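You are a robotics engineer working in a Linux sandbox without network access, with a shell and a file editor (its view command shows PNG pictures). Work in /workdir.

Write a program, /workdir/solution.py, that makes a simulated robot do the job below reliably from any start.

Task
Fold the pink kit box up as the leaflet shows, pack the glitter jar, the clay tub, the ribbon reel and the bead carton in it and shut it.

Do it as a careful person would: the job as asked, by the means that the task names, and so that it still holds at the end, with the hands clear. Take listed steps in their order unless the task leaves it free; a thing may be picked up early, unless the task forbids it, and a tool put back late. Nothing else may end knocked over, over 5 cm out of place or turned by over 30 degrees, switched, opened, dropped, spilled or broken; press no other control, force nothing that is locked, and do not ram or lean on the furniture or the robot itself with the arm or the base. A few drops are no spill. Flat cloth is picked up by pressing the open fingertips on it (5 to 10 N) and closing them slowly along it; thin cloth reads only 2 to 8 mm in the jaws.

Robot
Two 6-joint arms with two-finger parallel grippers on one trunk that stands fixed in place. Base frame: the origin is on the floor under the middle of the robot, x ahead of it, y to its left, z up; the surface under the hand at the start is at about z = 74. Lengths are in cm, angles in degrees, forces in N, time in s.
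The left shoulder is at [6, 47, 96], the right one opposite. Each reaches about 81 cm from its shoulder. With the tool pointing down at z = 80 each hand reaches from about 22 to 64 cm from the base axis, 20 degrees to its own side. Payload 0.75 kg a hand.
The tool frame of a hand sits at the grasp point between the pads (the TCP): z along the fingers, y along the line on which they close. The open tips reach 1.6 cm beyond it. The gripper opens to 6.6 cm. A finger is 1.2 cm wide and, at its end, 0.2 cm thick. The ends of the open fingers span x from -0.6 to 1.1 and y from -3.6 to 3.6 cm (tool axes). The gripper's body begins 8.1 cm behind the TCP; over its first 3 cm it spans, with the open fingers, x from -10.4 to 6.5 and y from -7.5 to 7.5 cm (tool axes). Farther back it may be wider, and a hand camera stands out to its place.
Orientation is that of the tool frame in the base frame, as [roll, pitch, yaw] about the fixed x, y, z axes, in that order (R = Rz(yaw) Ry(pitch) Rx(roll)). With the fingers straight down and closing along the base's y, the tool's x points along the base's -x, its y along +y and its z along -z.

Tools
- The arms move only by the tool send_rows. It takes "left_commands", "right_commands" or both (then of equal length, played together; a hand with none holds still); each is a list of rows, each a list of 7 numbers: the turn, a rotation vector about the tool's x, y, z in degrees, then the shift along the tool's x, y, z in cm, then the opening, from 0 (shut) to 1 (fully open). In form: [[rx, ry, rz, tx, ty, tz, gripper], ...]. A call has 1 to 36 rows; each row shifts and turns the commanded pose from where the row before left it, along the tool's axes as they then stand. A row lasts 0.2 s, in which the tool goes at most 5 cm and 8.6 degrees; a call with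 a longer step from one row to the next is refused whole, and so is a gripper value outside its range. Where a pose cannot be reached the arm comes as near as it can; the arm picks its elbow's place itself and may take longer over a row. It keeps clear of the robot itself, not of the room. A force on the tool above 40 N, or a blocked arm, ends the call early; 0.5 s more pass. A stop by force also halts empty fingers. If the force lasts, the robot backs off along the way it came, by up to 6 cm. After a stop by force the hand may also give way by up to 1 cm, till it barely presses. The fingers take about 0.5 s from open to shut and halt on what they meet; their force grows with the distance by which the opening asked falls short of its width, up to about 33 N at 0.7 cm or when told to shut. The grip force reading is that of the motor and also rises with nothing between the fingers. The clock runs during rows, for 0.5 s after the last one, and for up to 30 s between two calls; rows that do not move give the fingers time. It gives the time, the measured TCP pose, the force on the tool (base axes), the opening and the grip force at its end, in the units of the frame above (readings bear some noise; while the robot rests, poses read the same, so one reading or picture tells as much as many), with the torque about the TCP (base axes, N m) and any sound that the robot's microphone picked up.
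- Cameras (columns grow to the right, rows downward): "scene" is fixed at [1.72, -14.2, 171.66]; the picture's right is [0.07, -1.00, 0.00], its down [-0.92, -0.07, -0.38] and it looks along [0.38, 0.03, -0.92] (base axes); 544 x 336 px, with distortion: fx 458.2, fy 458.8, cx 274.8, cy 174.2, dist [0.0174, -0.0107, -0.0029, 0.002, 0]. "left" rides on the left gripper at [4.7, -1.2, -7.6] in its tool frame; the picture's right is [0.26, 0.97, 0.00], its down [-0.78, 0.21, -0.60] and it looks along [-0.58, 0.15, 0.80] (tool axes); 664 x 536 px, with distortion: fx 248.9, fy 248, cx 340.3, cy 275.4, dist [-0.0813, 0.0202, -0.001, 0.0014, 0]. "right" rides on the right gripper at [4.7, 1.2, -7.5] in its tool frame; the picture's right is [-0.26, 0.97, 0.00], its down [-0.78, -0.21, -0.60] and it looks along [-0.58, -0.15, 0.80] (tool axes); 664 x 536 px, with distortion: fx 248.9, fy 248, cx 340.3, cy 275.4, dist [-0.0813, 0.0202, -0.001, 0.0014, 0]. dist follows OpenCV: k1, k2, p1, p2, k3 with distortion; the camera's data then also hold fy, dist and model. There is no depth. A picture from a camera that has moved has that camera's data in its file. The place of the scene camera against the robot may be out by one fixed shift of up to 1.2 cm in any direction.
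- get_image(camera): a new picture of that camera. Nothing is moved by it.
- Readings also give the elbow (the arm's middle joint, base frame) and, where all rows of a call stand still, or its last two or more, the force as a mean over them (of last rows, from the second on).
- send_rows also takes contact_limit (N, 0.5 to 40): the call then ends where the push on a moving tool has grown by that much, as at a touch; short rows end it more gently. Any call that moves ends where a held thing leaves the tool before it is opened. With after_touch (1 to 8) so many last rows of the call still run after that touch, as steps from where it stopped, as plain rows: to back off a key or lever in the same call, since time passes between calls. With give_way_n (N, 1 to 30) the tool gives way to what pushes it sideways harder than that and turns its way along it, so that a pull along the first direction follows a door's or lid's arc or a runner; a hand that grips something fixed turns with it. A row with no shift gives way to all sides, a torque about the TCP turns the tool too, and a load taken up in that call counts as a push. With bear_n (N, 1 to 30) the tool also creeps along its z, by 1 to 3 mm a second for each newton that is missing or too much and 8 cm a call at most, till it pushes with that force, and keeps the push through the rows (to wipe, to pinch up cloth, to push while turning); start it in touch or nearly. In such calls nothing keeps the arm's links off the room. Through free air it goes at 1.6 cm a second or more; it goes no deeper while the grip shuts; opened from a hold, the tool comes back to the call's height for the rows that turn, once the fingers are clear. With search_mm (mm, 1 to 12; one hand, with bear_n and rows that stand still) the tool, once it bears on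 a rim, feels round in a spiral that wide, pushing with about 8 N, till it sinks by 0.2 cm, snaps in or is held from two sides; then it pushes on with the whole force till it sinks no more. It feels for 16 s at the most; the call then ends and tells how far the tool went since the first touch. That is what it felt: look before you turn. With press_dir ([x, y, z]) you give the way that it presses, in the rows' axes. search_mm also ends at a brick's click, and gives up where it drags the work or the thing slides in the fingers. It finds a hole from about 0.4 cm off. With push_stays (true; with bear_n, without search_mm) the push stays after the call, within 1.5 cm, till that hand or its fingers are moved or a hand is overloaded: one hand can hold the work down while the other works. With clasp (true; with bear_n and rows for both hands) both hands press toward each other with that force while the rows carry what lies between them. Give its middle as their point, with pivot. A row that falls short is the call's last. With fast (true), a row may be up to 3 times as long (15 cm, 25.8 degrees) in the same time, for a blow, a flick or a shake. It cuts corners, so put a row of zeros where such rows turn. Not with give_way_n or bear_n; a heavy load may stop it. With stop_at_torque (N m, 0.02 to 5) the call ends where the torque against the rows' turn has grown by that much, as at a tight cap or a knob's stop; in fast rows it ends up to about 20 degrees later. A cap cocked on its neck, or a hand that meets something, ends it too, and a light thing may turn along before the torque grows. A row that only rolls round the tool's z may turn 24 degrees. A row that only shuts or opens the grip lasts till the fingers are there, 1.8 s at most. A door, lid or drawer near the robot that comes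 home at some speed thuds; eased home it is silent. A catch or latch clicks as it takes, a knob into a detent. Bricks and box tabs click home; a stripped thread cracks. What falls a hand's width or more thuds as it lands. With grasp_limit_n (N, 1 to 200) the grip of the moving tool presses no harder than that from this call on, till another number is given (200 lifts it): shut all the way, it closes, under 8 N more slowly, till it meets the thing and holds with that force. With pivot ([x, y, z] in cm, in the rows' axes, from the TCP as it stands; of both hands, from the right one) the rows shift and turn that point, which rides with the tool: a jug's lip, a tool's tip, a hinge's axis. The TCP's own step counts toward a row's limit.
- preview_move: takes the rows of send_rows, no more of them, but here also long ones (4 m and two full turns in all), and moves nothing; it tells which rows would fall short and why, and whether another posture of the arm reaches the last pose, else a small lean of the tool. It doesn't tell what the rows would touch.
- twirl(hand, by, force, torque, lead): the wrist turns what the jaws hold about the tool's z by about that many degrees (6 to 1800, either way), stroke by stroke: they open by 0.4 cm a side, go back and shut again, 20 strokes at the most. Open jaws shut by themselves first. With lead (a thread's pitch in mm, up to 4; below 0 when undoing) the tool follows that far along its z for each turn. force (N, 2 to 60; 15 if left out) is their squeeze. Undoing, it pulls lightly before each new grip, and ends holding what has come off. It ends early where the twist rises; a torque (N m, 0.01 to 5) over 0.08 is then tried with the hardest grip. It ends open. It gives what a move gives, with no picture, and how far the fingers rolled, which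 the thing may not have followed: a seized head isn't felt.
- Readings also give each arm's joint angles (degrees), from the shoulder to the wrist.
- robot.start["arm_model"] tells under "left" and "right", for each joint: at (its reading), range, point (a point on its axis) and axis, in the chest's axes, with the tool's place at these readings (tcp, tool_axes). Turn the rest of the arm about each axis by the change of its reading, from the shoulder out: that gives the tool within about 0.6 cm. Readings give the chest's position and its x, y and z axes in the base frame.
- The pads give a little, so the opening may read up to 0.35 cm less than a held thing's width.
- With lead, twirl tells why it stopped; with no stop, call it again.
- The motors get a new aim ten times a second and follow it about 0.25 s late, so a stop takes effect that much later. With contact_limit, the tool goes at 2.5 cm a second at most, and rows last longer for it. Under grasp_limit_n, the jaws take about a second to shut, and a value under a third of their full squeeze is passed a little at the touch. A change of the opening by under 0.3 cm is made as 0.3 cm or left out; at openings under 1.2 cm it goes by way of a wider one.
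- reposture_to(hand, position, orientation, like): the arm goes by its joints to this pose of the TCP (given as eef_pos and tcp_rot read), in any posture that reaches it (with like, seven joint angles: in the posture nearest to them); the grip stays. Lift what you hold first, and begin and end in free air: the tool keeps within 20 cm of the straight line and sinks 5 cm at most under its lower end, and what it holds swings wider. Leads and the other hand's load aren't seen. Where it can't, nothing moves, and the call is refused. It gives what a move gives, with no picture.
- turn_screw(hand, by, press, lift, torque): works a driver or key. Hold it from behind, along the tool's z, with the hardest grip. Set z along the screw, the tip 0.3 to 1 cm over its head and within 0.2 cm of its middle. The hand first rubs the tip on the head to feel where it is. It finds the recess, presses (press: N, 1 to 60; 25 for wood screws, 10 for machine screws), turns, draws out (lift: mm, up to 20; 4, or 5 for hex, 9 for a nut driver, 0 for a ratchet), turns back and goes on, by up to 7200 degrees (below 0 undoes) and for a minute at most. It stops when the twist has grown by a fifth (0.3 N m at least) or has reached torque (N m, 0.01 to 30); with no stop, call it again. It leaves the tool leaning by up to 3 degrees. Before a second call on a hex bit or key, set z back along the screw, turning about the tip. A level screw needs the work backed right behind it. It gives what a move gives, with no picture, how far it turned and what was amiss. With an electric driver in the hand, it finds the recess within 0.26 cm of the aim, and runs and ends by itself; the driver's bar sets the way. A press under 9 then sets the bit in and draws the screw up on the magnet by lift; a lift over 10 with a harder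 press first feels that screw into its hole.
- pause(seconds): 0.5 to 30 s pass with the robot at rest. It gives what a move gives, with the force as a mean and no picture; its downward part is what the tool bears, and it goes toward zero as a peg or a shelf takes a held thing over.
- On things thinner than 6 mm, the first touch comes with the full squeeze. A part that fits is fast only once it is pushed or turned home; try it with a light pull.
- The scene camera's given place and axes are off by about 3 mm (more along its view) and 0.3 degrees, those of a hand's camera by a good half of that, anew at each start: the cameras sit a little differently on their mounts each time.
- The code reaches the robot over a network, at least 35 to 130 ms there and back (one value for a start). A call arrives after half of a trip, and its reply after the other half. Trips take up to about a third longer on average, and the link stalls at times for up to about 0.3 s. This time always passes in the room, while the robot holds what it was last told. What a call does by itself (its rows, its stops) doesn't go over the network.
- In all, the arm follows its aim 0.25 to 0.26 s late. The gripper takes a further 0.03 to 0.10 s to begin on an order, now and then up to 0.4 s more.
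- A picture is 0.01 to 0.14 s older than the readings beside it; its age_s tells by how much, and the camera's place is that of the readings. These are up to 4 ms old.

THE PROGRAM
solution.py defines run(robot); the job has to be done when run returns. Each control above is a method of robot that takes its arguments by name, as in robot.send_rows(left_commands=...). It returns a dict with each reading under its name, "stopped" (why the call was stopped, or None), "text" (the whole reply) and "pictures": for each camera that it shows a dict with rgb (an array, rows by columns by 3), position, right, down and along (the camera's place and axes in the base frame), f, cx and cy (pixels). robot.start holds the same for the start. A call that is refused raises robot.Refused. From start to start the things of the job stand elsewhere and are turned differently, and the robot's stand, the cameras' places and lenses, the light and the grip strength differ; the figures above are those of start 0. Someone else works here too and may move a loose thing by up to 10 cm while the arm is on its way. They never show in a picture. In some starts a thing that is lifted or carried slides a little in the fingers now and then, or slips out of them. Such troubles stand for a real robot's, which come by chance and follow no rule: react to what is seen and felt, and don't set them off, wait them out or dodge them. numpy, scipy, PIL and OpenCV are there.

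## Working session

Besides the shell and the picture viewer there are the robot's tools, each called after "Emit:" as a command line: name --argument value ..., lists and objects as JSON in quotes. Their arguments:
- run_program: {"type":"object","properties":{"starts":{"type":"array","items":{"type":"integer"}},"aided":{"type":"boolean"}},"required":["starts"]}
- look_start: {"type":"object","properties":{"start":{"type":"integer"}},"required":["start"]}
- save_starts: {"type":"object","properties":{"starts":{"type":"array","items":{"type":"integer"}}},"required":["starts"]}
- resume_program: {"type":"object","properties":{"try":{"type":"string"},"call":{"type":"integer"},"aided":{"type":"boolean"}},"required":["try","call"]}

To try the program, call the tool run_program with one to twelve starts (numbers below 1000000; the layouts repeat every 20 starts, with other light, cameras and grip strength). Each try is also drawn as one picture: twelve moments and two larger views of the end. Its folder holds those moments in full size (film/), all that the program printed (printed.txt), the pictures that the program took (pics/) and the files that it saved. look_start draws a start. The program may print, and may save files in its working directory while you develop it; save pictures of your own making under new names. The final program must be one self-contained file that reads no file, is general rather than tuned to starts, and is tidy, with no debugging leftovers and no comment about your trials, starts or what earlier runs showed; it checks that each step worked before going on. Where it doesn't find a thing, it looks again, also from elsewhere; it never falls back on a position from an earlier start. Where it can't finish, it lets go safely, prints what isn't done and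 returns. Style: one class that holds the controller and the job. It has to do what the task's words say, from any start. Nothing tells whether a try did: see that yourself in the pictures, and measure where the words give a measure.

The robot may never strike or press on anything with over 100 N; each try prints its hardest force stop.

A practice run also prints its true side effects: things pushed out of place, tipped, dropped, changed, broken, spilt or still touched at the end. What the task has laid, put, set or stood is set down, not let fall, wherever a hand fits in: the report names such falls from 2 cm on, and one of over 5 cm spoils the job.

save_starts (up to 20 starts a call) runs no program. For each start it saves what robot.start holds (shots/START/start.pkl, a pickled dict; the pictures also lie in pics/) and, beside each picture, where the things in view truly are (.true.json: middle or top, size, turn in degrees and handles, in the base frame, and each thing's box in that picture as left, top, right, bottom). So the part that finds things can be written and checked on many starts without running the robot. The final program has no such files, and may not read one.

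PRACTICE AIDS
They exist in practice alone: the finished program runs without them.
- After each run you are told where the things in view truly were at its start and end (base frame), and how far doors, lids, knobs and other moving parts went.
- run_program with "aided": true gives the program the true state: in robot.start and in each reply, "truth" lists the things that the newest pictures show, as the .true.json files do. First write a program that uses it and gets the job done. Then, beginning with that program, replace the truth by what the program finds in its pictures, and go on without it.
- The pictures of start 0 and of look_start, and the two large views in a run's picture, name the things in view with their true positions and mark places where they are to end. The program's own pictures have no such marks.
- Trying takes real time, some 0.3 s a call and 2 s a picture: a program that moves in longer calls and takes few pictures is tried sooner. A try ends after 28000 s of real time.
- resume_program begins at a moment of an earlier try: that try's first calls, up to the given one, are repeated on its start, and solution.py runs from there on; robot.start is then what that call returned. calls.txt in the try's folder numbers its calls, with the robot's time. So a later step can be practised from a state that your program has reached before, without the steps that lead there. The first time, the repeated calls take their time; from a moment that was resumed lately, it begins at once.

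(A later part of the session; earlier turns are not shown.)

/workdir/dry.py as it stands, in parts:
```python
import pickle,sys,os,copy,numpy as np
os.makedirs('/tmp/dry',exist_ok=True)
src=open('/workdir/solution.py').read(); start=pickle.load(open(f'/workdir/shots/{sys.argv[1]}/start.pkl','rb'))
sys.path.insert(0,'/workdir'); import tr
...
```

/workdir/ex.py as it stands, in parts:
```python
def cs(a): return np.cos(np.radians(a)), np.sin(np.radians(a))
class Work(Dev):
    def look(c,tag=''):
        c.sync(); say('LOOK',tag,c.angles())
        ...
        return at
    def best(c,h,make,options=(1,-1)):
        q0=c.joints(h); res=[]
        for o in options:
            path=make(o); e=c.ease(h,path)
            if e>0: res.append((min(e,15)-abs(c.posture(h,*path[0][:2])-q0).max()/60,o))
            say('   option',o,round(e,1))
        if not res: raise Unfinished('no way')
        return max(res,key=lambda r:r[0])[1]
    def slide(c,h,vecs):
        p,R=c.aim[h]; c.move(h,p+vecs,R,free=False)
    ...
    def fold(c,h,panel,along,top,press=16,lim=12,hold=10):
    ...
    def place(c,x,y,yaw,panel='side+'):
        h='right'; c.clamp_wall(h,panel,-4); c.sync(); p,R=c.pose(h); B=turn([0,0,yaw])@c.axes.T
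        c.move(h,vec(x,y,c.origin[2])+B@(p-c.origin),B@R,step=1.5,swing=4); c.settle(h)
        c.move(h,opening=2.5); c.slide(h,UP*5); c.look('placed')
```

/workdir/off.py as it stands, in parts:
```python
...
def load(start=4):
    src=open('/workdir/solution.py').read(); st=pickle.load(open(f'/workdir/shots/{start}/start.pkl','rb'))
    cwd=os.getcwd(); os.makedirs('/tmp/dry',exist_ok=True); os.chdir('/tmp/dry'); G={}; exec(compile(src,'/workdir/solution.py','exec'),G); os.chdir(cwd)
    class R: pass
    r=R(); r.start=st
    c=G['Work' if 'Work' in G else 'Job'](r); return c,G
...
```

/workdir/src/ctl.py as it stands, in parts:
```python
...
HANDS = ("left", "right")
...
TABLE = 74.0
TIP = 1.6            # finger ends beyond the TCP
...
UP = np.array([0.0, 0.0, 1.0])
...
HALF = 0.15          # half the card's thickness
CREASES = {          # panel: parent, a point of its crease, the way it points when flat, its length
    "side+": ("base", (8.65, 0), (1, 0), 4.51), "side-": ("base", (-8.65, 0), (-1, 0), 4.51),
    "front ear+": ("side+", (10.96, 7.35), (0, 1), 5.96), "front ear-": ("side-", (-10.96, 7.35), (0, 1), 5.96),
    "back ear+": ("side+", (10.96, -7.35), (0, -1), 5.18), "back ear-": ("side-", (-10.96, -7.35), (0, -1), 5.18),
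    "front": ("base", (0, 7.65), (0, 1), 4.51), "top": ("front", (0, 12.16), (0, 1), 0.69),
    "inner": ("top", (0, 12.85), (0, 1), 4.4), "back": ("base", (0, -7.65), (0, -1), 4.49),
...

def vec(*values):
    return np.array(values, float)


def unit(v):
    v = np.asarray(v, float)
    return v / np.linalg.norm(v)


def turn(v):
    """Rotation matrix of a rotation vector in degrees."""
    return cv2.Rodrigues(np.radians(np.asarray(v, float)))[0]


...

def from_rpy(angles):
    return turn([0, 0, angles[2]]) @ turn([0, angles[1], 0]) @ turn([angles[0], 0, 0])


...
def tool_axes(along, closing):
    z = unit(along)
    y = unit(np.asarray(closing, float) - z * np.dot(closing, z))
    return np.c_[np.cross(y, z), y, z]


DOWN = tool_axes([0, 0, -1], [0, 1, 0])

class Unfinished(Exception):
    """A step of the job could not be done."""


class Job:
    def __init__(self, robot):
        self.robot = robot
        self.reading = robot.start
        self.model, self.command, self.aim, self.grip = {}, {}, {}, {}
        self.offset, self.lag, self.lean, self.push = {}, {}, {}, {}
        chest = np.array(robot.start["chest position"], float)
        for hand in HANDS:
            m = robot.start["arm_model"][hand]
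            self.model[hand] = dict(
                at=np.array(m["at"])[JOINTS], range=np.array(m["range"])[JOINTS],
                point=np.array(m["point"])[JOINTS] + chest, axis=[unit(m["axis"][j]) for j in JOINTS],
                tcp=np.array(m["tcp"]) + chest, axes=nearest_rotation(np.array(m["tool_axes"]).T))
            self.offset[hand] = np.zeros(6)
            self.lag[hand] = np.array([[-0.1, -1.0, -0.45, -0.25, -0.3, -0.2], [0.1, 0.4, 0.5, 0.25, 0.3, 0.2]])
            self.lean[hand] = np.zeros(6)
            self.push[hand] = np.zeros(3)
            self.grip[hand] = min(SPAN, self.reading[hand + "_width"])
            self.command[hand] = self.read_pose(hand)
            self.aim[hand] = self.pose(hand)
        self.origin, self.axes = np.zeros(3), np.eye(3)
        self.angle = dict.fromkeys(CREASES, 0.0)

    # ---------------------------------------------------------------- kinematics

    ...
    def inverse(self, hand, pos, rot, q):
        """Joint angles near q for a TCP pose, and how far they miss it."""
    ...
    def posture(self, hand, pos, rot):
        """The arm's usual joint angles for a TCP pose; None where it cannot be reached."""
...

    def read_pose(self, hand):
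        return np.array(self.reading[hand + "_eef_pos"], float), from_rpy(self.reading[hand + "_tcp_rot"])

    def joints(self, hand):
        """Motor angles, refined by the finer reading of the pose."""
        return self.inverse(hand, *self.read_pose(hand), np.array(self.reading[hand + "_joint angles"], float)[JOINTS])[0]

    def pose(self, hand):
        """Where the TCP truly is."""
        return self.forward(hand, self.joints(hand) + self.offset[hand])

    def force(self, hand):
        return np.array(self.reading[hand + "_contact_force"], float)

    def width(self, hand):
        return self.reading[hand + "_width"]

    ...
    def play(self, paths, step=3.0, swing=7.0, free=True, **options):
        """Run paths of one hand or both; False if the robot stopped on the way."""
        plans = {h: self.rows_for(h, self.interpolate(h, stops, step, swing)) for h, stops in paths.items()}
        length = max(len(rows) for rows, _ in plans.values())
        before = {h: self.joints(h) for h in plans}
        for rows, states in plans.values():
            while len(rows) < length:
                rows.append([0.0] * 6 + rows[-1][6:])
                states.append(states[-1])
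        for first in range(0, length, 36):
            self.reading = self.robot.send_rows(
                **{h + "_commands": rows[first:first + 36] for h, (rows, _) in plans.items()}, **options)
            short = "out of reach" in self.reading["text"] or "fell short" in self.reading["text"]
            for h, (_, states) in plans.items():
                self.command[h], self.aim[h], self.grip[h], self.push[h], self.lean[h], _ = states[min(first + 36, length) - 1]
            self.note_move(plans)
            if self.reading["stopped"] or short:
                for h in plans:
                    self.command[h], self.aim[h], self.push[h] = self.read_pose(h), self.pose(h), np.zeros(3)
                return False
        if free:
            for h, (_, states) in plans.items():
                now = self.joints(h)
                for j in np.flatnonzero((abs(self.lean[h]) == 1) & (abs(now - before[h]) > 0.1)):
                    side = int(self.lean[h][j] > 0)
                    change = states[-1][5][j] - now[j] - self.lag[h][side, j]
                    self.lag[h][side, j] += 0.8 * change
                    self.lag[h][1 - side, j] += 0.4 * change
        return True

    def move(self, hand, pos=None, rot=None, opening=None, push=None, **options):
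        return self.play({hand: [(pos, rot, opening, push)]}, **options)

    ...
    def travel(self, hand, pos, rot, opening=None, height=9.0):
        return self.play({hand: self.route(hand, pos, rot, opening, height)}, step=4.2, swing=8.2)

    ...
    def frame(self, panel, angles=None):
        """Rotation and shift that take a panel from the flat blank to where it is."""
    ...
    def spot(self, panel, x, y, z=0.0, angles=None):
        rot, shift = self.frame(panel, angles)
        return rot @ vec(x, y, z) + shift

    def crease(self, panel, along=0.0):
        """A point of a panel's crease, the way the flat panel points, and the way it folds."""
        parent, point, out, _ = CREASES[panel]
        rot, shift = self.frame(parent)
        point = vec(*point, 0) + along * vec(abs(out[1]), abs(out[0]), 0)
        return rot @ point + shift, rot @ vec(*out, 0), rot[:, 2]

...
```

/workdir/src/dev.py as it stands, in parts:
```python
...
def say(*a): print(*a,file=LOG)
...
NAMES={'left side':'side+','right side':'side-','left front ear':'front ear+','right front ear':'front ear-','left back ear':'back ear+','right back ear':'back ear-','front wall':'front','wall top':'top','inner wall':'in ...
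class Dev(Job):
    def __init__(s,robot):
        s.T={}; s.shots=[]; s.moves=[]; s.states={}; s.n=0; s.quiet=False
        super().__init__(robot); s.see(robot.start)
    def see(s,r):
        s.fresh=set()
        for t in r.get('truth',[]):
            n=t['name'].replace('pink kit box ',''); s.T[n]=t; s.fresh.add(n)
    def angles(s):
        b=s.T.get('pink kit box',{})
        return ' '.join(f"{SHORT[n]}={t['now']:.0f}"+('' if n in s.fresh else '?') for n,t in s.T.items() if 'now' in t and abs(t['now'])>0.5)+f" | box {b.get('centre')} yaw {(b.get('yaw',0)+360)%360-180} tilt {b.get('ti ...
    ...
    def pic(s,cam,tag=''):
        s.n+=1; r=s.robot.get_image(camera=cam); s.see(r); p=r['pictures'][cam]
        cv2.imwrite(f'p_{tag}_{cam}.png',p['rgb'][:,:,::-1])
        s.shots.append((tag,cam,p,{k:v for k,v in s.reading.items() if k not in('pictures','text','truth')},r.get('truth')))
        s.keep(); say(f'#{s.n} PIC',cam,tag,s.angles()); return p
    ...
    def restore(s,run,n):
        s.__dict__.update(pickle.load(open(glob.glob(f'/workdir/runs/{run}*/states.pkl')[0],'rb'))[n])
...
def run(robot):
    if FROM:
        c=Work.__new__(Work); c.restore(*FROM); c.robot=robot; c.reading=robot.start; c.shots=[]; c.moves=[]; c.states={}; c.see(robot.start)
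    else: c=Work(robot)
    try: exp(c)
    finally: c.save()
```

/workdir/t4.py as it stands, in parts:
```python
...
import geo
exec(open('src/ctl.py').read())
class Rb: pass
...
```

```bash
cd /workdir && python3 - <<'P'
s=open('src/ctl.py').read()
s=s.replace('''def vec(*values):''','''# The gripper as blocks (middle, half size) in tool axes, about the middle between the finger ends.
BODY = np.array([[(0, 0, -10.4), (3.3, 7.5, 0.7)], [(5.5, 0, -9.4), (1.0, 3.3, 1.1)],
                 [(-7.5, 0, -13.2), (4.0, 3.0, 1.8)], [(0, 0, -16.5), (3.5, 3.8, 5.5)]])
FINGER = np.array([[(0, 0.45, -1), (1.0, 0.35, 1)], [(0, 0.95, -3), (1.8, 0.7, 1)],
                   [(0, 1.5, -5), (2.5, 1.1, 1)], [(0, 1.6, -7.9), (2.7, 1.1, 1.9)]])
GRID = np.array([(x, y, z) for x in (-1, 0, 1) for y in (-1, -0.5, 0, 0.5, 1) for z in (-1, 1)])
STAND = (18.0, 83.4)  # front and top of the plate that the arms stand on


def vec(*values):''',1)
s=s.replace('''class Unfinished(Exception):''','''def blocks(opening):
    finger = FINGER + [[(0, opening / 2, 0), (0, 0, 0)]]
    return np.r_[BODY, finger, finger * [[(1, -1, 1), (1, 1, 1)]]]


def hull(pos, rot, opening):
    """Points on the surface of a gripper."""
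    parts = blocks(opening)
    return (parts[:, :1] + parts[:, 1:] * GRID + (0, 0, TIP)).reshape(-1, 3) @ rot.T + pos


def gap(points, pos, rot, opening):
    """Distance from a gripper to the nearest of some points."""
    parts = blocks(opening)
    out = abs(((points - pos) @ rot - (0, 0, TIP))[:, None] - parts[:, 0]) - parts[:, 1]
    return (np.linalg.norm(np.maximum(out, 0), axis=2) + np.minimum(out.max(2), 0)).min()


class Unfinished(Exception):''',1)
s=s.replace('''    def read_pose(self, hand):''','''    def room(self, hand, stops, other=None):
        """The least distance of the gripper from the stand, the leaflet, the table and the other gripper."""
        partner = HANDS[hand == "left"]
        other = other or (*self.aim[partner], self.grip[partner])
        least, opening = 5.0, self.grip[hand]
        for pos, rot, *rest in stops:
            opening = rest[0] if rest and rest[0] is not None else opening
            points = hull(pos, rot, opening)
            least = min(least, np.maximum(points[:, 0] - STAND[0], points[:, 2] - STAND[1]).min() - 1.2,
                        points[:len(BODY) * len(GRID), 2].min() - TABLE,
                        ((points - self.leaflet[0]) @ self.leaflet[1]).min(),
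                        gap(points, *other) - 0.5, gap(hull(*other), pos, rot, opening) - 0.5)
        return least

    def choose(self, hand, make, options, other=None):
        """Of some ways to do a move, the one with the most room and the least turning."""
        rated = []
        for rank, option in enumerate(options):
            stops = make(option)
            ease = self.ease(hand, stops)
            if ease > 0:
                turning = abs(self.posture(hand, *stops[0][:2]) - self.joints(hand)).max()
                room = self.room(hand, stops, other)
                rated.append((min(room, 2.0) * 3 + min(ease, 6) / 2 - turning / 200 - rank / 10, room, ease, option))
        if not rated:
            raise Unfinished(f"the {hand} hand finds no way to its work")
        self.rating = max(rated, key=lambda r: r[0])
        return self.rating[3]

    def read_pose(self, hand):''',1)
s=s.replace('''        self.angle = dict.fromkeys(CREASES, 0.0)
''','''        self.angle = dict.fromkeys(CREASES, 0.0)
        self.leaflet = vec(54, -14, TABLE), unit([-1, 0, 0.2])
''',1)
open('src/ctl.py','w').write(s)
s=open('src/dev.py').read()
s=s.replace("c.restore(*FROM);","c.leaflet=vec(54,-14,74),unit([-1,0,.2]); c.restore(*FROM);")
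open('src/dev.py','w').write(s)
s=open('ex.py').read()
a=s.index("    def best(c,h"); b=s.index("    def slide(")
s=s[:a]+'''    def best(c,h,make,options=(1,-1),other=None):
        o=c.choose(h,make,options,other); say('TRIAL   chose',h,o,'room %.1f ease %.0f'%c.rating[1:3]); return o
'''+s[b:]
s+='''    def park(c,h):
        c.travel(h,vec(28,24,92) if h=='left' else vec(27,-42,97),DOWN)
    def pin_pose(c,h,tip,closing,lean,flip,opening,toward=None):
        away=unit((c.model[h]['point'][1]-tip)*[1,1,0]) if toward is None else toward
        cl=away if closing is None else closing
        if closing is None: cl=np.cross(away,UP)
        else: away=unit(away-cl*(away@cl))
        z=-UP*cs(lean)[0]-away*cs(lean)[1]; R=tool_axes(z,cl*flip)
        return tip-z*TIP+UP*.6*cs(lean)[1],R,opening
    def pin(c,h,tip,closing=None,opening=0.,press=20,leans=(0,10,20,30,40,48),toward=None,other=None):
        mk=lambda o:[(lambda p,R,w:(p+UP*dz,R,w))(*c.pin_pose(h,tip,closing,*o,opening,toward)) for dz in (9,0)]
        o=c.best(h,mk,[(l,f) for l in leans for f in (1,-1)],other); p,R,w=mk(o)[1]
        c.travel(h,p+UP*3,R,w); c.move(h,p+UP*.6,step=1.2); c.move(h,p,push=-UP*press,step=.3,free=False)
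        say('TRIAL pinned',c.pose(h)[0]-p,c.force(h))
    def unpin(c,h,up=8):
        c.slide(h,UP*up)
    def wall_grip(c,panel,along,lean,flip,depth=2.4):
        L=CREASES[panel][3]; H,u,n=c.crease(panel,along); co,si=cs(c.angle[panel]); d=u*co+n*si; nr=np.cross(np.cross(u,n),d)
        z=turn(c.axes[:,0]*lean)@-d if 'side' in panel else turn(nr*lean)@-d
        z=unit(z-nr*(z@nr)); return H+d*(L-depth)-z*TIP,tool_axes(z,nr*flip),d
    def hoist(c,panel,wall,along,top,hold=3,leans=(0,15,30),depth=2.4):
        # turn the box about the crease of a pinned panel
        h='right'; H,u,n=c.crease(panel); ax=np.cross(n,u); H=H-UP*HALF
        def mk(o):
            p,R,d=c.wall_grip(wall,along,*o,depth)
            return [(p+d*4,R,3.),(p,R,3.)]+[(H+turn(ax*a)@(p-H),turn(ax*a)@R,0.) for a in np.linspace(0,top,7)]
        path=mk(c.best(h,mk,[(l,f) for l in leans for f in (1,-1)]))
        c.travel(h,*path[0]); c.move(h,*path[1],step=1.5); c.move(h,opening=0,grasp_limit_n=25); c.move(h); c.look('clamped %s'%c.width(h))
        for k in (3,5,7):
            c.play({h:path[k:k+2]},free=False,swing=4); say('TRIAL hoist',c.angles(),c.force(h),c.force('left'))
        c.pause(hold); c.pic('scene','hoist')
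        c.play({h:path[-2:1:-1]},free=False,swing=5); c.move(h,opening=2.5); c.move(h,*path[0][:2]); c.look('hoisted')
'''
open('ex.py','w').write(s)
P
cat > e.py <<'E'
FROM=('025',67)
def exp(c):
    c.look()
    c.pin('left',c.spot('side-',-9.9,4,HALF),press=22,leans=(20,30,40),toward=c.axes[:,1])
    c.hoist('side-','side+',-4,45,leans=(15,30))
    c.unpin('left'); c.park('left'); c.look()
    for k in range(3):
        if c.fold('right','side-',0,143): break
E
cat > dry2.py <<'E'
# dry run from a saved state
import pickle,sys,os,glob,numpy as np
src=open('/workdir/solution.py').read(); os.makedirs('/tmp/dry',exist_ok=True); os.chdir('/tmp/dry'); G={}; exec(compile(src,'/workdir/solution.py','exec'),G)
from scipy.spatial.transform import Rotation as Rot
st=pickle.load(open(glob.glob(f'/workdir/runs/{G["FROM"][0]}*/states.pkl')[0],'rb'))[G['FROM'][1]]
J=G['Job'].__new__(G['Job']); J.__dict__.update(st)
class R:
    def __init__(s):
        s.r=dict(stopped=None,text='',clock=0); s.q={}
        start=pickle.load(open('/workdir/shots/4/start.pkl','rb')); s.r.update({k:v for k,v in start.items() if k not in('arm_model','text')})
        for h in ('left','right'):
            J.reading=s.r; q=J.posture(h,*J.command[h])
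            s.put(h,*J.command[h],q,J.grip[h])
        s.start=s.r
    def put(s,h,p,M,q,w):
        s.q[h]=J.inverse(h,p,M,q)[0]; s.r[h+'_eef_pos']=p; s.r[h+'_tcp_rot']=Rot.from_matrix(M).as_euler('xyz',degrees=True); s.r[h+'_width']=w; s.r[h+'_joint angles']=np.insert(s.q[h],2,0)
    def send_rows(s,**k):
        s.r=dict(s.r)
        for h in ('left','right'):
            if h+'_commands' not in k: continue
            p=np.array(s.r[h+'_eef_pos'],float); M=G['from_rpy'](s.r[h+'_tcp_rot']); n=len(k[h+'_commands'])
            for row in k[h+'_commands']:
                p=p+M@np.array(row[3:6]); M=M@G['turn'](row[:3]); s.put(h,p,M,s.q[h],row[6]*6.6)
        s.r['clock']+=n*.2+.5
        return s.r
    def get_image(s,camera): return s.r
    def pause(s,seconds): return s.r
try: G['run'](R()); print('dry ok')
finally: os.system('grep "chose" log.txt')
E
./mk && python3 dry2.py 2>&1 | tail -12
```

```text
TRIAL   chose left (20, 1) room 4.0 ease 15
TRIAL   chose right (30, 1) room -0.3 ease 28
TRIAL   chose right 1 room 1.8 ease 24
TRIAL   chose right 1 room 1.8 ease 24
TRIAL   chose right 1 room 1.8 ease 24
dry ok
```

```bash
cd /workdir && sed -i 's/-9.9,4,HALF),press=22,leans=(20,30,40)/-9.9,4.5,HALF),press=22,leans=(35,45)/; s/-4,45,leans=(15,30)/-4,45,leans=(20,30,40)/' e.py && ./mk && python3 dry2.py 2>&1 | tail -6
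```

```text
TRIAL   chose left (35, -1) room 3.4 ease 19
TRIAL   chose right (40, -1) room 0.0 ease 25
TRIAL   chose right -1 room 1.8 ease 13
TRIAL   chose right -1 room 1.8 ease 13
TRIAL   chose right -1 room 1.8 ease 13
dry ok
```

Emit:
resume_program --try "025_start4" --call 67 --aided true

```text
start 4: the program ran to its end; ended at 202 s after 47 calls; force stops 0; side effects: none; picture: runs/026_start4/film.png
truly, at the start (base frame, cm): pink kit box middle [35.5, -13.9, 74.1], turned -180.0 degrees; glitter jar middle [39.1, 19.3, 76.5], turned -94.0 degrees; pink kit box inside top [35.5, -14.1, 74.3], turned -180.0 degrees; clay tub middle [38.5, 11.3, 76.4], turned -94.0 degrees; ribbon reel middle [29.1, 20.0, 75.9], turned -94.0 degrees; bead carton middle [28.5, 12.1, 76.0], turned -94.0 degrees; kit goods board middle [33.8, 15.7, 74.4], turned -94.0 degrees; pink kit box right side middle [24.6, -14.0, 74.1], turned to 0.0 degrees (shut 90.0, open 0.0); pink kit box right front ear middle [24.5, -3.8, 74.1], turned to -0.0 degrees (shut 90.0, open 0.0); pink kit box front wall middle [35.4, -4.0, 74.1], turned to -0.0 degrees (shut 90.0, open 0.0); pink kit box inner wall middle [35.4, 1.2, 74.1], turned to 0.0 degrees (shut 90.0, open 0.0); pink kit box wall top middle [35.4, -1.4, 74.1], turned to -0.0 degrees (shut 90.0, open 0.0); pink kit box right back ear middle [24.6, -23.8, 74.1], turned to 0.0 degrees (shut 90.0, open 0.0); pink kit box back wall middle [35.5, -23.8, 74.1], turned to -0.0 degrees (shut 90.0, open 0.0); pink kit box left side middle [46.4, -13.8, 74.1], turned to 0.0 degrees (shut 90.0, open 0.0); pink kit box left front ear middle [46.3, -3.6, 74.1], turned to -0.0 degrees (shut 90.0, open 0.0)
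truly, at the end (base frame, cm): pink kit box middle [40.6, -12.9, 74.2], turned 168.0 degrees; glitter jar middle [39.1, 19.3, 76.5], turned -94.0 degrees; pink kit box inside top [40.5, -13.1, 74.3], turned 168.0 degrees; clay tub middle [38.5, 11.3, 76.4], turned -94.0 degrees; ribbon reel middle [29.1, 20.0, 75.9], turned -94.0 degrees; bead carton middle [28.5, 12.1, 76.0], turned -94.0 degrees; pink kit box right side middle [31.9, -11.0, 76.4], turned to 83.3 degrees (shut 90.0, open 0.0); pink kit box right back ear middle [29.8, -20.7, 76.4], turned to 0.1 degrees (shut 90.0, open 0.0); pink kit box right front ear middle [34.0, -1.1, 76.4], turned to 0.1 degrees (shut 90.0, open 0.0); pink kit box back wall middle [38.5, -22.6, 74.2], turned to -0.0 degrees (shut 90.0, open 0.0); pink kit box front wall middle [42.7, -3.2, 74.2], turned to 0.1 degrees (shut 90.0, open 0.0); pink kit box wall top middle [43.2, -0.7, 74.2], turned to -0.0 degrees (shut 90.0, open 0.0); pink kit box left side middle [49.5, -14.8, 76.4], turned to 78.0 degrees (shut 90.0, open 0.0); pink kit box inner wall middle [43.7, 1.8, 74.2], turned to -0.0 degrees (shut 90.0, open 0.0); pink kit box left back ear middle [47.5, -24.5, 76.3], turned to -0.8 degrees (shut 90.0, open 0.0); kit goods board middle [33.8, 15.7, 74.4], turned -94.0 degrees
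truly, parts that move: pink kit box right side turns from 90 (shut) to 0 (open) degrees: 0 at the start, 0 to 140.2 on the way, 83.3 at the end; pink kit box right front ear turns from 90 (shut) to 0 (open) degrees: -0 at the start, -12.2 to 1.3 on the way, 0.1 at the end; pink kit box front wall turns from 90 (shut) to 0 (open) degrees: -0 at the start, -0 to 2.4 on the way, 0.1 at the end; pink kit box inner wall turns from 90 (shut) to 0 (open) degrees: 0 at the start, 0 to 0 on the way, -0 at the end; pink kit box wall top turns from 90 (shut) to 0 (open) degrees: -0 at the start, -0 to -0 on the way, -0 at the end; pink kit box right back ear turns from 90 (shut) to 0 (open) degrees: 0 at the start, -12.1 to 0.6 on the way, 0.1 at the end; pink kit box back wall turns from 90 (shut) to 0 (open) degrees: -0 at the start, -0.1 to 3 on the way, -0 at the end; pink kit box left side turns from 90 (shut) to 0 (open) degrees: 0 at the start, -0.1 to 134.5 on the way, 78 at the end
```

```bash
cd /workdir && ./lg 026; ./sh 026 1 1.5 hoist
```

```text
0 LOOK LS=79 [39.5 -13.6] yaw -11.0
0 TRIAL chose left (35 -1) room 3.4 ease 19
70 TRIAL pinned [-0.03 0.19 0.11] [-5.1 10.4 33.4]
70 TRIAL chose right (40 -1) room 0.0 ease 25
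75 LOOK clamped 0.17 LS=79 [39.5 -13.7] yaw -11.0
76 TRIAL hoist RS=14 BW=3 LS=79 [39.2 -13.7 76.3] yaw -11.0 tilt 14 [7.8 4.2 -4.1] [-3.8 7.6 31.4]
77 TRIAL hoist RS=29 BW=3 LS=79 [38.3 -13.6 78.4] yaw -11.0 tilt 29 [7.3 2.9 -3.8] [-6.2 9.7 34.6]
78 TRIAL hoist RS=45 BW=3 LS=79 [36.8 -13.4 80.4] yaw -11.0 tilt 45 [8.5 5. -3.2] [-5. 9.2 36.4]
83 LOOK hoisted RS=3 LS=78 [39.4 -14.0 74.6] yaw -12.0 tilt 3
85 LOOK RS=11? LS=78 [39.1 -13.3] yaw -12.0
85 TRIAL chose right -1 room 1.5 ease 12
85 TRIAL fold from 10.6 to 64.60000000000001 d 1.589368872743603
94 LOOK folded RS=33 LS=78 RW=4 [39.2 -13.2] yaw -12.0
94 TRIAL chose right -1 room 2.3 ease 13
94 TRIAL fold from 32.7 to 110.7 d 2.173750325355021
104 LOOK folded RS=62 LS=78 RW=4 [40.1 -13.0] yaw -12.0
104 TRIAL chose right -1 room 4.9 ease 16
104 TRIAL fold from 61.6 to 143 d 3.772987531163066
114 LOOK folded RS=83 LS=78 RW=4? [40.6 -12.9] yaw -12.0
```

View /workdir/v/a.png

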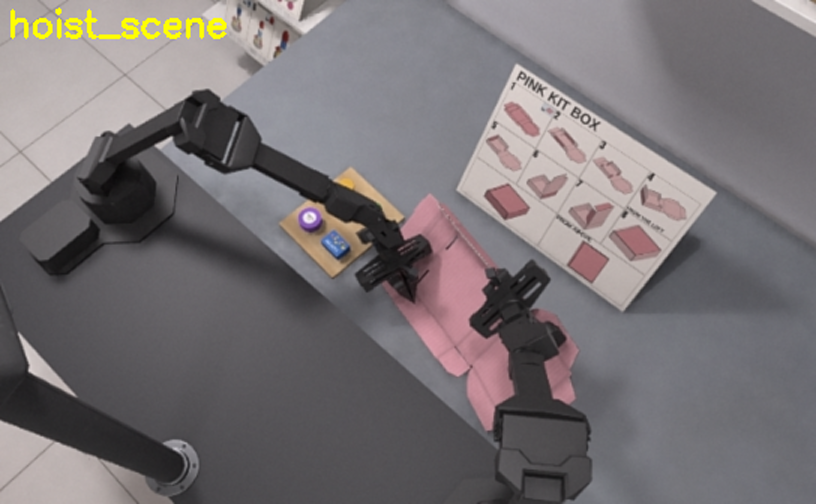

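```bash
cd /workdir && cat >> ex.py <<'E'
    def fold_ear(c,panel,top=150,hold=10):
        h='right'; c.look(); sg=1 if panel[-1]=='+' else -1; fy=1 if 'front' in panel else -1
        r=4.3 if fy>0 else 3.9; a0=c.angle[panel]
        def at(a,flip,w,up=0):
            rot,_=c.frame(panel,{panel:a}); z=-sg*rot[:,0]
            return c.spot(panel,sg*(11.4+up),fy*(7.35+r),0,{panel:a})-z*TIP,tool_axes(z,rot[:,2]*flip),w
        mk=lambda f:[at(a0,f,2.4,4),at(a0,f,2.4)]+[at(a,f,0.) for a in np.linspace(a0,top,16)]
        f=c.best(h,mk); path=mk(f)
        c.travel(h,*path[0]); c.move(h,*path[1],step=1.5); c.move(h,opening=0,grasp_limit_n=15); c.move(h); say('TRIAL clamped',c.width(h),c.angles())
        for k in (3,8,13): c.play({h:path[k:k+5]},free=False,swing=8); say('TRIAL ear',c.angles(),c.force(h))
        c.pause(hold); back=top*.645-5
        c.play({h:[at(a,f,0.) for a in np.linspace(top,back,7)[1:]]},free=False,swing=8); c.move(h,opening=2.); c.move(h,*at(back,f,2.,4)); c.look('ear done')
E
cat > e.py <<'E'
FROM=('026',114)
def exp(c):
    c.look(); c.place(35,-14,0)
    for sg,s in ((1,'+'),(-1,'-')):
        c.pin('left',c.spot('inner',-sg*4,15.5,HALF),closing=c.axes[:,0],opening=6.,press=10,leans=(30,40),toward=c.axes[:,1])
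        c.fold_ear('back ear'+s); c.fold_ear('front ear'+s)
        c.unpin('left')
    c.park('left'); c.park('right'); c.pic('scene','ears')
E
./mk && python3 dry2.py 2>&1 | tail -9
```

```text
    c.fold_ear('back ear'+s); c.fold_ear('front ear'+s)
                              ~~~~~~~~~~^^^^^^^^^^^^^^^
  File "/workdir/solution.py", line 532, in fold_ear
    f=c.best(h,mk); path=mk(f)
  File "/workdir/solution.py", line 419, in best
    o=c.choose(h,make,options,other); say('TRIAL   chose',h,o,'room %.1f ease %.0f'%c.rating[1:3]); return o
  File "/workdir/solution.py", line 203, in choose
    raise Unfinished(f"the {hand} hand finds no way to its work")
Unfinished: the right hand finds no way to its work
```

```bash
cd /workdir && python3 - <<'P'
s=open('ex.py').read()
s=s.replace("c.slide(h,UP*5); c.look('placed')","c.slide(h,UP*5); c.fake(x=x,y=y,yaw=yaw); c.look('placed')")
s=s.replace("c.look('ear done')","c.fake(**{panel:90}); c.look('ear done')")
s+='''    def fake(c,x=None,y=None,yaw=None,**ang):
        if 'truth' in c.reading: return
        if x: c.T['pink kit box'].update(centre=[x,y,74.1],yaw=yaw+180)
        for n,k in NAMES.items():
            if k in ang: c.T.setdefault(n,{})['now']=ang[k]
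'''
open('ex.py','w').write(s)
P
sed -i 's/c.place(35,-14,0)/c.place(33.5,-17,0)/' e.py; ./mk && python3 dry2.py 2>&1 | tail -9
```

```text
TRIAL   chose right -1 room -2.4 ease 17
TRIAL   chose left (30, -1) room 2.8 ease 28
TRIAL   chose right 1 room 3.3 ease 30
TRIAL   chose right -1 room 1.5 ease 7
TRIAL   chose left (40, -1) room 1.1 ease 22
TRIAL   chose right 1 room 0.2 ease 24
TRIAL   chose right -1 room 0.4 ease 30
dry ok
```

Emit:
resume_program --try "026_start4" --call 114 --aided true

```text
start 4: the program ran to its end; ended at 359 s after 62 calls; force stops 1, the hardest at 40 N; side effects: none; picture: runs/027_start4/film.png
truly, at the start (base frame, cm): pink kit box middle [35.5, -13.9, 74.1], turned -180.0 degrees; glitter jar middle [39.1, 19.3, 76.5], turned -94.0 degrees; pink kit box inside top [35.5, -14.1, 74.3], turned -180.0 degrees; clay tub middle [38.5, 11.3, 76.4], turned -94.0 degrees; ribbon reel middle [29.1, 20.0, 75.9], turned -94.0 degrees; bead carton middle [28.5, 12.1, 76.0], turned -94.0 degrees; kit goods board middle [33.8, 15.7, 74.4], turned -94.0 degrees; pink kit box right side middle [24.6, -14.0, 74.1], turned to 0.0 degrees (shut 90.0, open 0.0); pink kit box right front ear middle [24.5, -3.8, 74.1], turned to -0.0 degrees (shut 90.0, open 0.0); pink kit box front wall middle [35.4, -4.0, 74.1], turned to -0.0 degrees (shut 90.0, open 0.0); pink kit box inner wall middle [35.4, 1.2, 74.1], turned to 0.0 degrees (shut 90.0, open 0.0); pink kit box wall top middle [35.4, -1.4, 74.1], turned to -0.0 degrees (shut 90.0, open 0.0); pink kit box right back ear middle [24.6, -23.8, 74.1], turned to 0.0 degrees (shut 90.0, open 0.0); pink kit box back wall middle [35.5, -23.8, 74.1], turned to -0.0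 degrees (shut 90.0, open 0.0); pink kit box left side middle [46.4, -13.8, 74.1], turned to 0.0 degrees (shut 90.0, open 0.0); pink kit box left front ear middle [46.3, -3.6, 74.1], turned to -0.0 degrees (shut 90.0, open 0.0)
truly, at the end (base frame, cm): pink kit box middle [32.9, -17.3, 74.2], turned -179.0 degrees; glitter jar middle [39.1, 19.3, 76.5], turned -94.0 degrees; pink kit box inside top [32.9, -17.4, 74.3], turned -179.0 degrees; clay tub middle [39.0, 10.7, 76.4], turned -97.0 degrees; ribbon reel middle [29.2, 20.0, 75.9], turned -94.0 degrees; bead carton middle [28.6, 12.0, 76.0], turned -94.0 degrees; kit goods board middle [33.9, 15.7, 74.4], turned -94.0 degrees; pink kit box right lid wing middle [23.4, -37.1, 74.3], turned to 4.4 degrees (shut 90.0, open 0.0); pink kit box lid flap middle [33.5, -45.5, 74.2], turned to 0.0 degrees (shut 90.0, open 0.0); pink kit box lid middle [33.3, -36.6, 74.1], turned to -0.0 degrees (shut 90.0, open 0.0); pink kit box right back ear middle [23.5, -27.3, 76.2], turned to -1.5 degrees (shut 90.0, open 0.0); pink kit box back wall middle [33.1, -27.2, 74.1], turned to 0.1 degrees (shut 90.0, open 0.0); pink kit box left lid wing middle [43.2, -36.7, 74.2], turned to 0.0 degrees (shut 90.0, open 0.0); pink kit box left back ear middle [39.7, -24.5, 76.9], turned to 89.8 degrees (shut 90.0, open 0.0); pink kit box right side middle [23.3, -17.5, 76.2], turned to 66.8 degrees (shut 90.0, open 0.0); pink kit box inner wall middle [32.6, -2.2, 74.2], turned to 0.3 degrees (shut 90.0, open 0.0)
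truly, parts that move: pink kit box right side turns from 90 (shut) to 0 (open) degrees: 0 at the start, 0 to 140.2 on the way, 66.8 at the end; pink kit box right front ear turns from 90 (shut) to 0 (open) degrees: -0 at the start, -12.2 to 1.3 on the way, 0 at the end; pink kit box front wall turns from 90 (shut) to 0 (open) degrees: -0 at the start, -5.9 to 2.4 on the way, -0.3 at the end; pink kit box inner wall turns from 90 (shut) to 0 (open) degrees: 0 at the start, 0 to 3.6 on the way, 0.3 at the end; pink kit box wall top turns from 90 (shut) to 0 (open) degrees: -0 at the start, -0.1 to 2 on the way, 0.4 at the end; pink kit box right back ear turns from 90 (shut) to 0 (open) degrees: 0 at the start, -12.1 to 0.5 on the way, -1.5 at the end; pink kit box back wall turns from 90 (shut) to 0 (open) degrees: -0 at the start, -0.8 to 3 on the way, 0.1 at the end; pink kit box left side turns from 90 (shut) to 0 (open) degrees: 0 at the start, 0 to 80 on the way, 77.3 at the end
```

```bash
cd /workdir && ./lg 027; ./sh 027 1 1.5 ears
```

```text
0 LOOK RS=83 LS=78 RW=4? [40.6 -12.9] yaw -12.0
0 LOOK RS=83 LS=78 RW=4? [40.6 -12.9] yaw -12.0
0 TRIAL chose right -1 room -2.4 ease 17
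121 LOOK placed RS=83 LS=78 RW=4? [33.6 -17.2] yaw 0.0
121 TRIAL chose left (30 -1) room 2.9 ease 28
124 TRIAL pinned [-0.17 0.11 0.04] [-4.8 7.1 16.8]
124 LOOK RS=83 LS=78 RW=4? [33.6 -17.2] yaw 0.0
124 TRIAL chose right 1 room 3.2 ease 30
128 TRIAL clamped 0.22 RS=83? LS=78 RW=4? [33.5 -17.2] yaw 0.0
129 TRIAL ear RS=83? LS=79 RW=4? LBE=49 [33.5 -17.2] yaw 0.0 [4.6 1.6 0.1]
130 TRIAL ear RS=83? LS=78 RW=4? LBE=100 [33.5 -17.2] yaw 0.0 [-7.1 -3.2 3. ]
131 TRIAL ear RS=83 LS=78 RW=4? LBE=150 [33.6 -17.2] yaw 0.0 [-4.6 -3. 2.2]
135 LOOK ear done RS=83? LS=78 RW=4? LBE=90 [33.6 -17.2] yaw 0.0
135 LOOK RS=83? LS=78 RW=4? LBE=90 [33.6 -17.2] yaw 0.0
135 TRIAL chose right -1 room 1.5 ease 7
139 TRIAL clamped 0.22 RS=83 LS=77 RW=4? LBE=90 [33.6 -17.2] yaw 0.0
140 TRIAL ear RS=83 LS=78 LFE=50 RW=4? LBE=90 [33.6 -17.3] yaw 0.0 [7.2 8.2 -3.9]
141 TRIAL ear RS=83 LS=78 LFE=100 RW=4? LBE=90 [33.5 -17.3] yaw 0.0 [6. 7.2 -3.4]
142 TRIAL ear RS=83 FW=-4 IW=3 LS=78 LFE=150 RW=4? LBE=90 [33.6 -17.3 74.6] yaw 0.0 tilt 1 [-5.6 -5.8 -0.5]
146 LOOK ear done RS=83 LS=77 LFE=89 RW=4? LBE=90 [33.6 -17.3] yaw 0.0
147 TRIAL chose left (40 -1) room 1.0 ease 22
150 TRIAL pinned [0.28 -0.35 1.63] [-5.8 4.9 36. ]
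150 LOOK RS=83 LS=77 LFE=89 RW=4? LBE=90 [33.6 -17.1] yaw 0.0
150 TRIAL chose right 1 room 0.3 ease 24
151 #151 t w 2.41 0.0 ['stopped in row 10 (left hand): the force on the tool passed its limit at 40 N (the readings are from after the stop); the commanded pose is now the measured
154 TRIAL clamped 0.0 RS=67 LS=77? LFE=89 RW=4 LBE=90? [32.9 -17.3] yaw 1.0
155 TRIAL ear RS=67 LS=77? LFE=89 RW=4 LBE=90 [32.9 -17.3] yaw 1.0 [-2.2 -3.7 1.1]
156 TRIAL ear RS=67 LS=77? LFE=89 RW=4 LBE=90 [32.9 -17.3] yaw 1.0 [-1.8 -3.2 0.7]
157 TRIAL ear RS=67 LS=77? LFE=89 RW=4 LBE=90 [32.9 -17.3] yaw 1.0 [-1.2 -3.4 1.6]
161 LOOK ear done RS=67 LS=77? LFE=89 RW=4 LBE=90 [32.9 -17.3] yaw 1.0
161 LOOK RS=67 LS=77? LFE=89 RW=4 LBE=90 [32.9 -17.3] yaw 1.0
161 TRIAL chose right -1 room -2.2 ease 11
162 #162 t w 2.3 0.0 ["right hand out of reach approached as far as the arm can: row 14 (row 14: the arm would meet the robot's body; short by 1.5 cm and 0.0 degrees)"] ||RS=67 LS=
163 #163 t w 2.3 0.1 ["right hand out of reach approached as far as the arm can: row 1 (row 1: the arm would meet the robot's body; short by 1.8 cm and 1.0 degrees)"] ||RS=67 LS=77
165 TRIAL clamped 0.0 RS=67 LS=77 LFE=89 RW=4? LBE=90 [32.9 -17.3] yaw 1.0
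166 #166 t w 0.0 6.1 ["right hand out of reach approached as far as the arm can: row 2 (row 2: the arm would meet the robot's body; short by 1.3 cm and 3.0 degrees)"] ||RS=67 LS=77
166 TRIAL ear RS=67 LS=77 LFE=89 RW=4? LBE=90 [32.9 -17.3] yaw 1.0 [-0.4 -3.4 1.5]
167 TRIAL ear RS=67 LS=77 LFE=89 RW=4? LBE=90? [32.9 -17.3] yaw 1.0 [0.4 3.8 -3.7]
168 #168 t w 0.0 6.1 ["right hand out of reach approached as far as the arm can: row 10 (row 10: the arm would meet the robot's body; short by 0.4 cm and 5.0 degrees)"] ||RS=67 LS=
168 TRIAL ear RS=67 LS=77 LFE=89 RW=4? LBE=90? [32.9 -17.3] yaw 1.0 [2.8 1.1 0.6]
172 LOOK ear done RS=67 LS=77 LFE=89 RW=4? LBE=90? [32.9 -17.3] yaw 1.0
```

```bash
cd /workdir && python3 - <<'P'
s=open('src/ctl.py').read()
a=s.index("    def room(self"); b=s.index("    def choose(")
s=s[:a]+'''    def room(self, hand, stops, others=None):
        """The least distance of the gripper from the stand, the leaflet, the table, the goods and the other gripper."""
        partner = HANDS[hand == "left"]
        others = [other[:3] for other in others or [(*self.aim[partner], self.grip[partner])]]
        clouds = np.vstack([hull(*other) for other in others])
        least, opening = 5.0, self.grip[hand]
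        for pos, rot, *rest in stops:
            opening = rest[0] if rest and rest[0] is not None else opening
            points = hull(pos, rot, opening)
            least = min(least, np.maximum(points[:, 0] - STAND[0], points[:, 2] - STAND[1]).min() - 1.2,
                        points[:len(BODY) * len(GRID), 2].min() - TABLE,
                        ((points - self.leaflet[0]) @ self.leaflet[1]).min(),
                        gap(self.obstacles, pos, rot, opening) - 0.5, gap(clouds, pos, rot, opening) - 0.5,
                        *(gap(points, *other) - 0.5 for other in others))
        return least

'''+s[b:]
s=s.replace("def choose(self, hand, make, options, other=None)","def choose(self, hand, make, options, others=None)").replace("room = self.room(hand, stops, other)","room = self.room(hand, stops, others)")
s=s.replace("        self.leaflet = vec(54","        self.obstacles = np.zeros((1, 3))\n        self.leaflet = vec(54")
s=s.replace("- turning / 200 - rank / 10,","- turning / 200 - rank / len(options) / 2,")
open('src/ctl.py','w').write(s)
s=open('src/dev.py').read()
s=s.replace("""        for n,k in NAMES.items():
            if n in s.T: s.angle""","""        s.obstacles=np.array([[0,0,0.]]+[vec(*t['centre'][:2],t['foot_top_z'][1])+vec(x,y,0)*t['size'][0]/2 for n,t in s.T.items() if n in GOODS for x,y in ((0,0),(1,0),(-1,0),(0,1),(0,-1),(.7,.7),(.7,-.7),(-.7,.7),(-.7,-.7))])
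        for n,k in NAMES.items():
            if n in s.T: s.angle""")
s=s.replace("class Dev(Job)","GOODS=['glitter jar','clay tub','ribbon reel','bead carton']\nclass Dev(Job)")
open('src/dev.py','w').write(s)
s=open('ex.py').read()
a=s.index("    def pin_pose("); b=s.index("    def unpin(")
s=s[:a]+'''    def pin(c,h,tips,press=14,leans=(0,10,20,30,40),toward=None,others=None):
        def mk(o):
            k,lean,roll=o; tip=tips[k]
            away=unit((c.model[h]['point'][1]-tip)*[1,1,0]) if toward is None else toward
            z=-UP*cs(lean)[0]-away*cs(lean)[1]; R=tool_axes(z,away)@turn([0,0,roll])
            p=tip-z*TIP+UP*(.6*abs(R[2,0])+.2*abs(R[2,1])); return [(p+UP*9,R,0.),(p,R,0.)]
        p,R,w=mk(c.best(h,mk,[(k,l,r) for k in range(len(tips)) for l in leans for r in range(0,360,45)],others))[1]
        c.travel(h,p+UP*3,R,w); c.move(h,p+UP*.6,step=1.2); c.move(h,p,push=-UP*press,step=.3,free=False)
        say('TRIAL pinned',c.pose(h)[0]-p,c.force(h))
'''+s[b:]
a=s.index("    def fold_ear("); b=s.index("    def fake(")
s=s[:a]+'''    def ear_path(c,panel,flip,top=150):
        sg=1 if panel[-1]=='+' else -1; fy=1 if 'front' in panel else -1
        r=4.3 if fy>0 else 3.9; a0=c.angle[panel]; side='side'+panel[-1]
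        def at(a,w,up=0):
            ang={panel:a}; rot,_=c.frame(panel,{panel:a,side:max(c.angle[side],85)}); z=-sg*rot[:,0]
            return c.spot(panel,sg*(11.4+up),fy*(7.35+r),0,ang)-z*TIP,tool_axes(z,rot[:,2]*flip),w
        return at,[at(a0,2.4,4),at(a0,2.4)]+[at(a,0.) for a in np.linspace(a0,top,11)]
    def fold_ear(c,panel,f,top=150,hold=10):
        h='right'; c.look(); at,path=c.ear_path(panel,f,top)
        c.travel(h,*path[0]); c.move(h,*path[1],step=1.5); c.move(h,opening=0,grasp_limit_n=15); c.move(h); say('TRIAL clamped',c.width(h))
        c.play({h:path[3:]},free=False,swing=8); say('TRIAL ear',c.angles(),c.force(h))
        c.pause(hold); back=top*.645-5
        c.play({h:[at(a,0.) for a in np.linspace(top,back,5)[1:]]},free=False,swing=8); c.move(h,opening=2.); c.move(h,*at(back,2.,4)); c.fake(**{panel:90}); c.look('ear done')
    def ears(c):
        for s in '+-':
            c.look(); names=['back ear'+s,'front ear'+s]; far=[(vec(0,0,0),DOWN,0.)]
            fl=[c.best('right',lambda f:c.ear_path(n,f)[1],other=far) for n in names]
            sweep=c.ear_path(names[1],fl[1])[1]
            if s=='+' or c.room('right',sweep)<1.5:
                if s=='-': c.unpin('left')
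                c.pin('left',[c.spot('inner',x,16,HALF) for x in (0,-6,6)],press=10,leans=(10,20,30),others=sweep[::2])
            for n,f in zip(names,fl): c.fold_ear(n,f)
        c.unpin('left')
'''+s[b:]
open('ex.py','w').write(s)
P
cat > e.py <<'E'
FROM=('026',114)
def exp(c):
    c.look(); c.place(36,-17,0); c.ears()
    c.park('left'); c.park('right'); c.pic('scene','ears'); c.look()
E
./mk && time python3 dry2.py 2>&1 | tail -9
```

```text
TRIAL   chose right -1 room -2.4 ease 17
TRIAL   chose right 1 room 2.4 ease 30
TRIAL   chose right -1 room 2.6 ease 7
TRIAL   chose left (1, 20, 0) room 2.0 ease 28
TRIAL   chose right 1 room 1.3 ease 30
TRIAL   chose right -1 room 1.3 ease 30
TRIAL   chose left (2, 10, 0) room -2.0 ease 11
dry ok
real	0m3.070s
user	0m3.036s
sys	0m0.170s
```

```bash
cd /workdir && python3 - <<'P'
s=open('ex.py').read()
s=s.replace("k,lean,roll=o; tip=tips[k]","k,az,lean,roll=o; tip=tips[k]")
s=s.replace("away=unit((c.model[h]['point'][1]-tip)*[1,1,0]) if toward is None else toward","away=turn([0,0,az])@unit((c.model[h]['point'][1]-tip)*[1,1,0])")
s=s.replace("[(k,l,r) for k in range(len(tips)) for l in leans for r in range(0,360,45)]","[(k,az,l,r) for k in range(len(tips)) for az in toward for l in leans for r in range(0,360,45)]").replace("leans=(0,10,20,30,40),toward=None","leans=(0,10,20,30,40),toward=(0,-30,-60)")
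open('ex.py','w').write(s)
P
./mk && time python3 dry2.py 2>&1 | tail -5
```

```text
TRIAL   chose left (1, 0, 20, 0) room 2.0 ease 28
TRIAL   chose right 1 room 1.3 ease 30
TRIAL   chose right -1 room 1.3 ease 30
TRIAL   chose left (2, -60, 30, 225) room 0.7 ease 10
dry ok
real	0m7.643s
user	0m7.355s
sys	0m0.468s
```

Emit:
resume_program --try "026_start4" --call 114 --aided true

```text
start 4: the program ran to its end; ended at 350 s after 53 calls; force stops 0; side effects: none; picture: runs/028_start4/film.png
truly, at the start (base frame, cm): pink kit box middle [35.5, -13.9, 74.1], turned -180.0 degrees; glitter jar middle [39.1, 19.3, 76.5], turned -94.0 degrees; pink kit box inside top [35.5, -14.1, 74.3], turned -180.0 degrees; clay tub middle [38.5, 11.3, 76.4], turned -94.0 degrees; ribbon reel middle [29.1, 20.0, 75.9], turned -94.0 degrees; bead carton middle [28.5, 12.1, 76.0], turned -94.0 degrees; kit goods board middle [33.8, 15.7, 74.4], turned -94.0 degrees; pink kit box right side middle [24.6, -14.0, 74.1], turned to 0.0 degrees (shut 90.0, open 0.0); pink kit box right front ear middle [24.5, -3.8, 74.1], turned to -0.0 degrees (shut 90.0, open 0.0); pink kit box front wall middle [35.4, -4.0, 74.1], turned to -0.0 degrees (shut 90.0, open 0.0); pink kit box inner wall middle [35.4, 1.2, 74.1], turned to 0.0 degrees (shut 90.0, open 0.0); pink kit box wall top middle [35.4, -1.4, 74.1], turned to -0.0 degrees (shut 90.0, open 0.0); pink kit box right back ear middle [24.6, -23.8, 74.1], turned to 0.0 degrees (shut 90.0, open 0.0); pink kit box back wall middle [35.5, -23.8, 74.1], turned to -0.0 degrees (shut 90.0, open 0.0); pink kit box left side middle [46.4, -13.8, 74.1], turned to 0.0 degrees (shut 90.0, open 0.0); pink kit box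 left front ear middle [46.3, -3.6, 74.1], turned to -0.0 degrees (shut 90.0, open 0.0)
truly, at the end (base frame, cm): pink kit box middle [35.7, -16.6, 74.2], turned 179.0 degrees; glitter jar middle [39.1, 19.3, 76.5], turned -94.0 degrees; pink kit box inside top [35.7, -16.7, 74.3], turned 179.0 degrees; clay tub middle [38.5, 11.3, 76.4], turned -94.0 degrees; ribbon reel middle [29.1, 20.0, 75.9], turned -94.0 degrees; bead carton middle [28.5, 12.1, 76.0], turned -94.0 degrees; kit goods board middle [33.8, 15.7, 74.4], turned -94.0 degrees; pink kit box right lid wing middle [25.3, -36.0, 74.3], turned to 4.4 degrees (shut 90.0, open 0.0); pink kit box lid flap middle [35.1, -44.8, 74.2], turned to 0.0 degrees (shut 90.0, open 0.0); pink kit box lid middle [35.2, -35.9, 74.2], turned to -0.0 degrees (shut 90.0, open 0.0); pink kit box right back ear middle [29.1, -23.8, 76.7], turned to 88.9 degrees (shut 90.0, open 0.0); pink kit box back wall middle [35.4, -26.5, 74.1], turned to 0.2 degrees (shut 90.0, open 0.0); pink kit box left lid wing middle [45.1, -36.4, 74.2], turned to 0.0 degrees (shut 90.0, open 0.0); pink kit box left back ear middle [42.0, -24.1, 76.8], turned to 89.5 degrees (shut 90.0, open 0.0); pink kit box inner wall middle [36.0, -1.5, 74.2], turned to 0.2 degrees (shut 90.0, open 0.0); pink kit box right side middle [26.8, -16.4, 76.4], turned to 83.6 degrees (shut 90.0, open 0.0)
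truly, parts that move: pink kit box right side turns from 90 (shut) to 0 (open) degrees: 0 at the start, 0 to 85.2 on the way, 83.6 at the end; pink kit box right front ear turns from 90 (shut) to 0 (open) degrees: -0 at the start, -0.1 to 150.4 on the way, 89.6 at the end; pink kit box front wall turns from 90 (shut) to 0 (open) degrees: -0 at the start, -6.2 to 0.1 on the way, -0.7 at the end; pink kit box inner wall turns from 90 (shut) to 0 (open) degrees: 0 at the start, 0 to 3.3 on the way, 0.2 at the end; pink kit box wall top turns from 90 (shut) to 0 (open) degrees: -0 at the start, -0.1 to 1.7 on the way, 0.3 at the end; pink kit box right back ear turns from 90 (shut) to 0 (open) degrees: 0 at the start, -0.9 to 149.4 on the way, 88.9 at the end; pink kit box back wall turns from 90 (shut) to 0 (open) degrees: -0 at the start, -0.8 to 0.2 on the way, 0.2 at the end; pink kit box left side turns from 90 (shut) to 0 (open) degrees: 0 at the start, 0 to 84.3 on the way, 80 at the end
```

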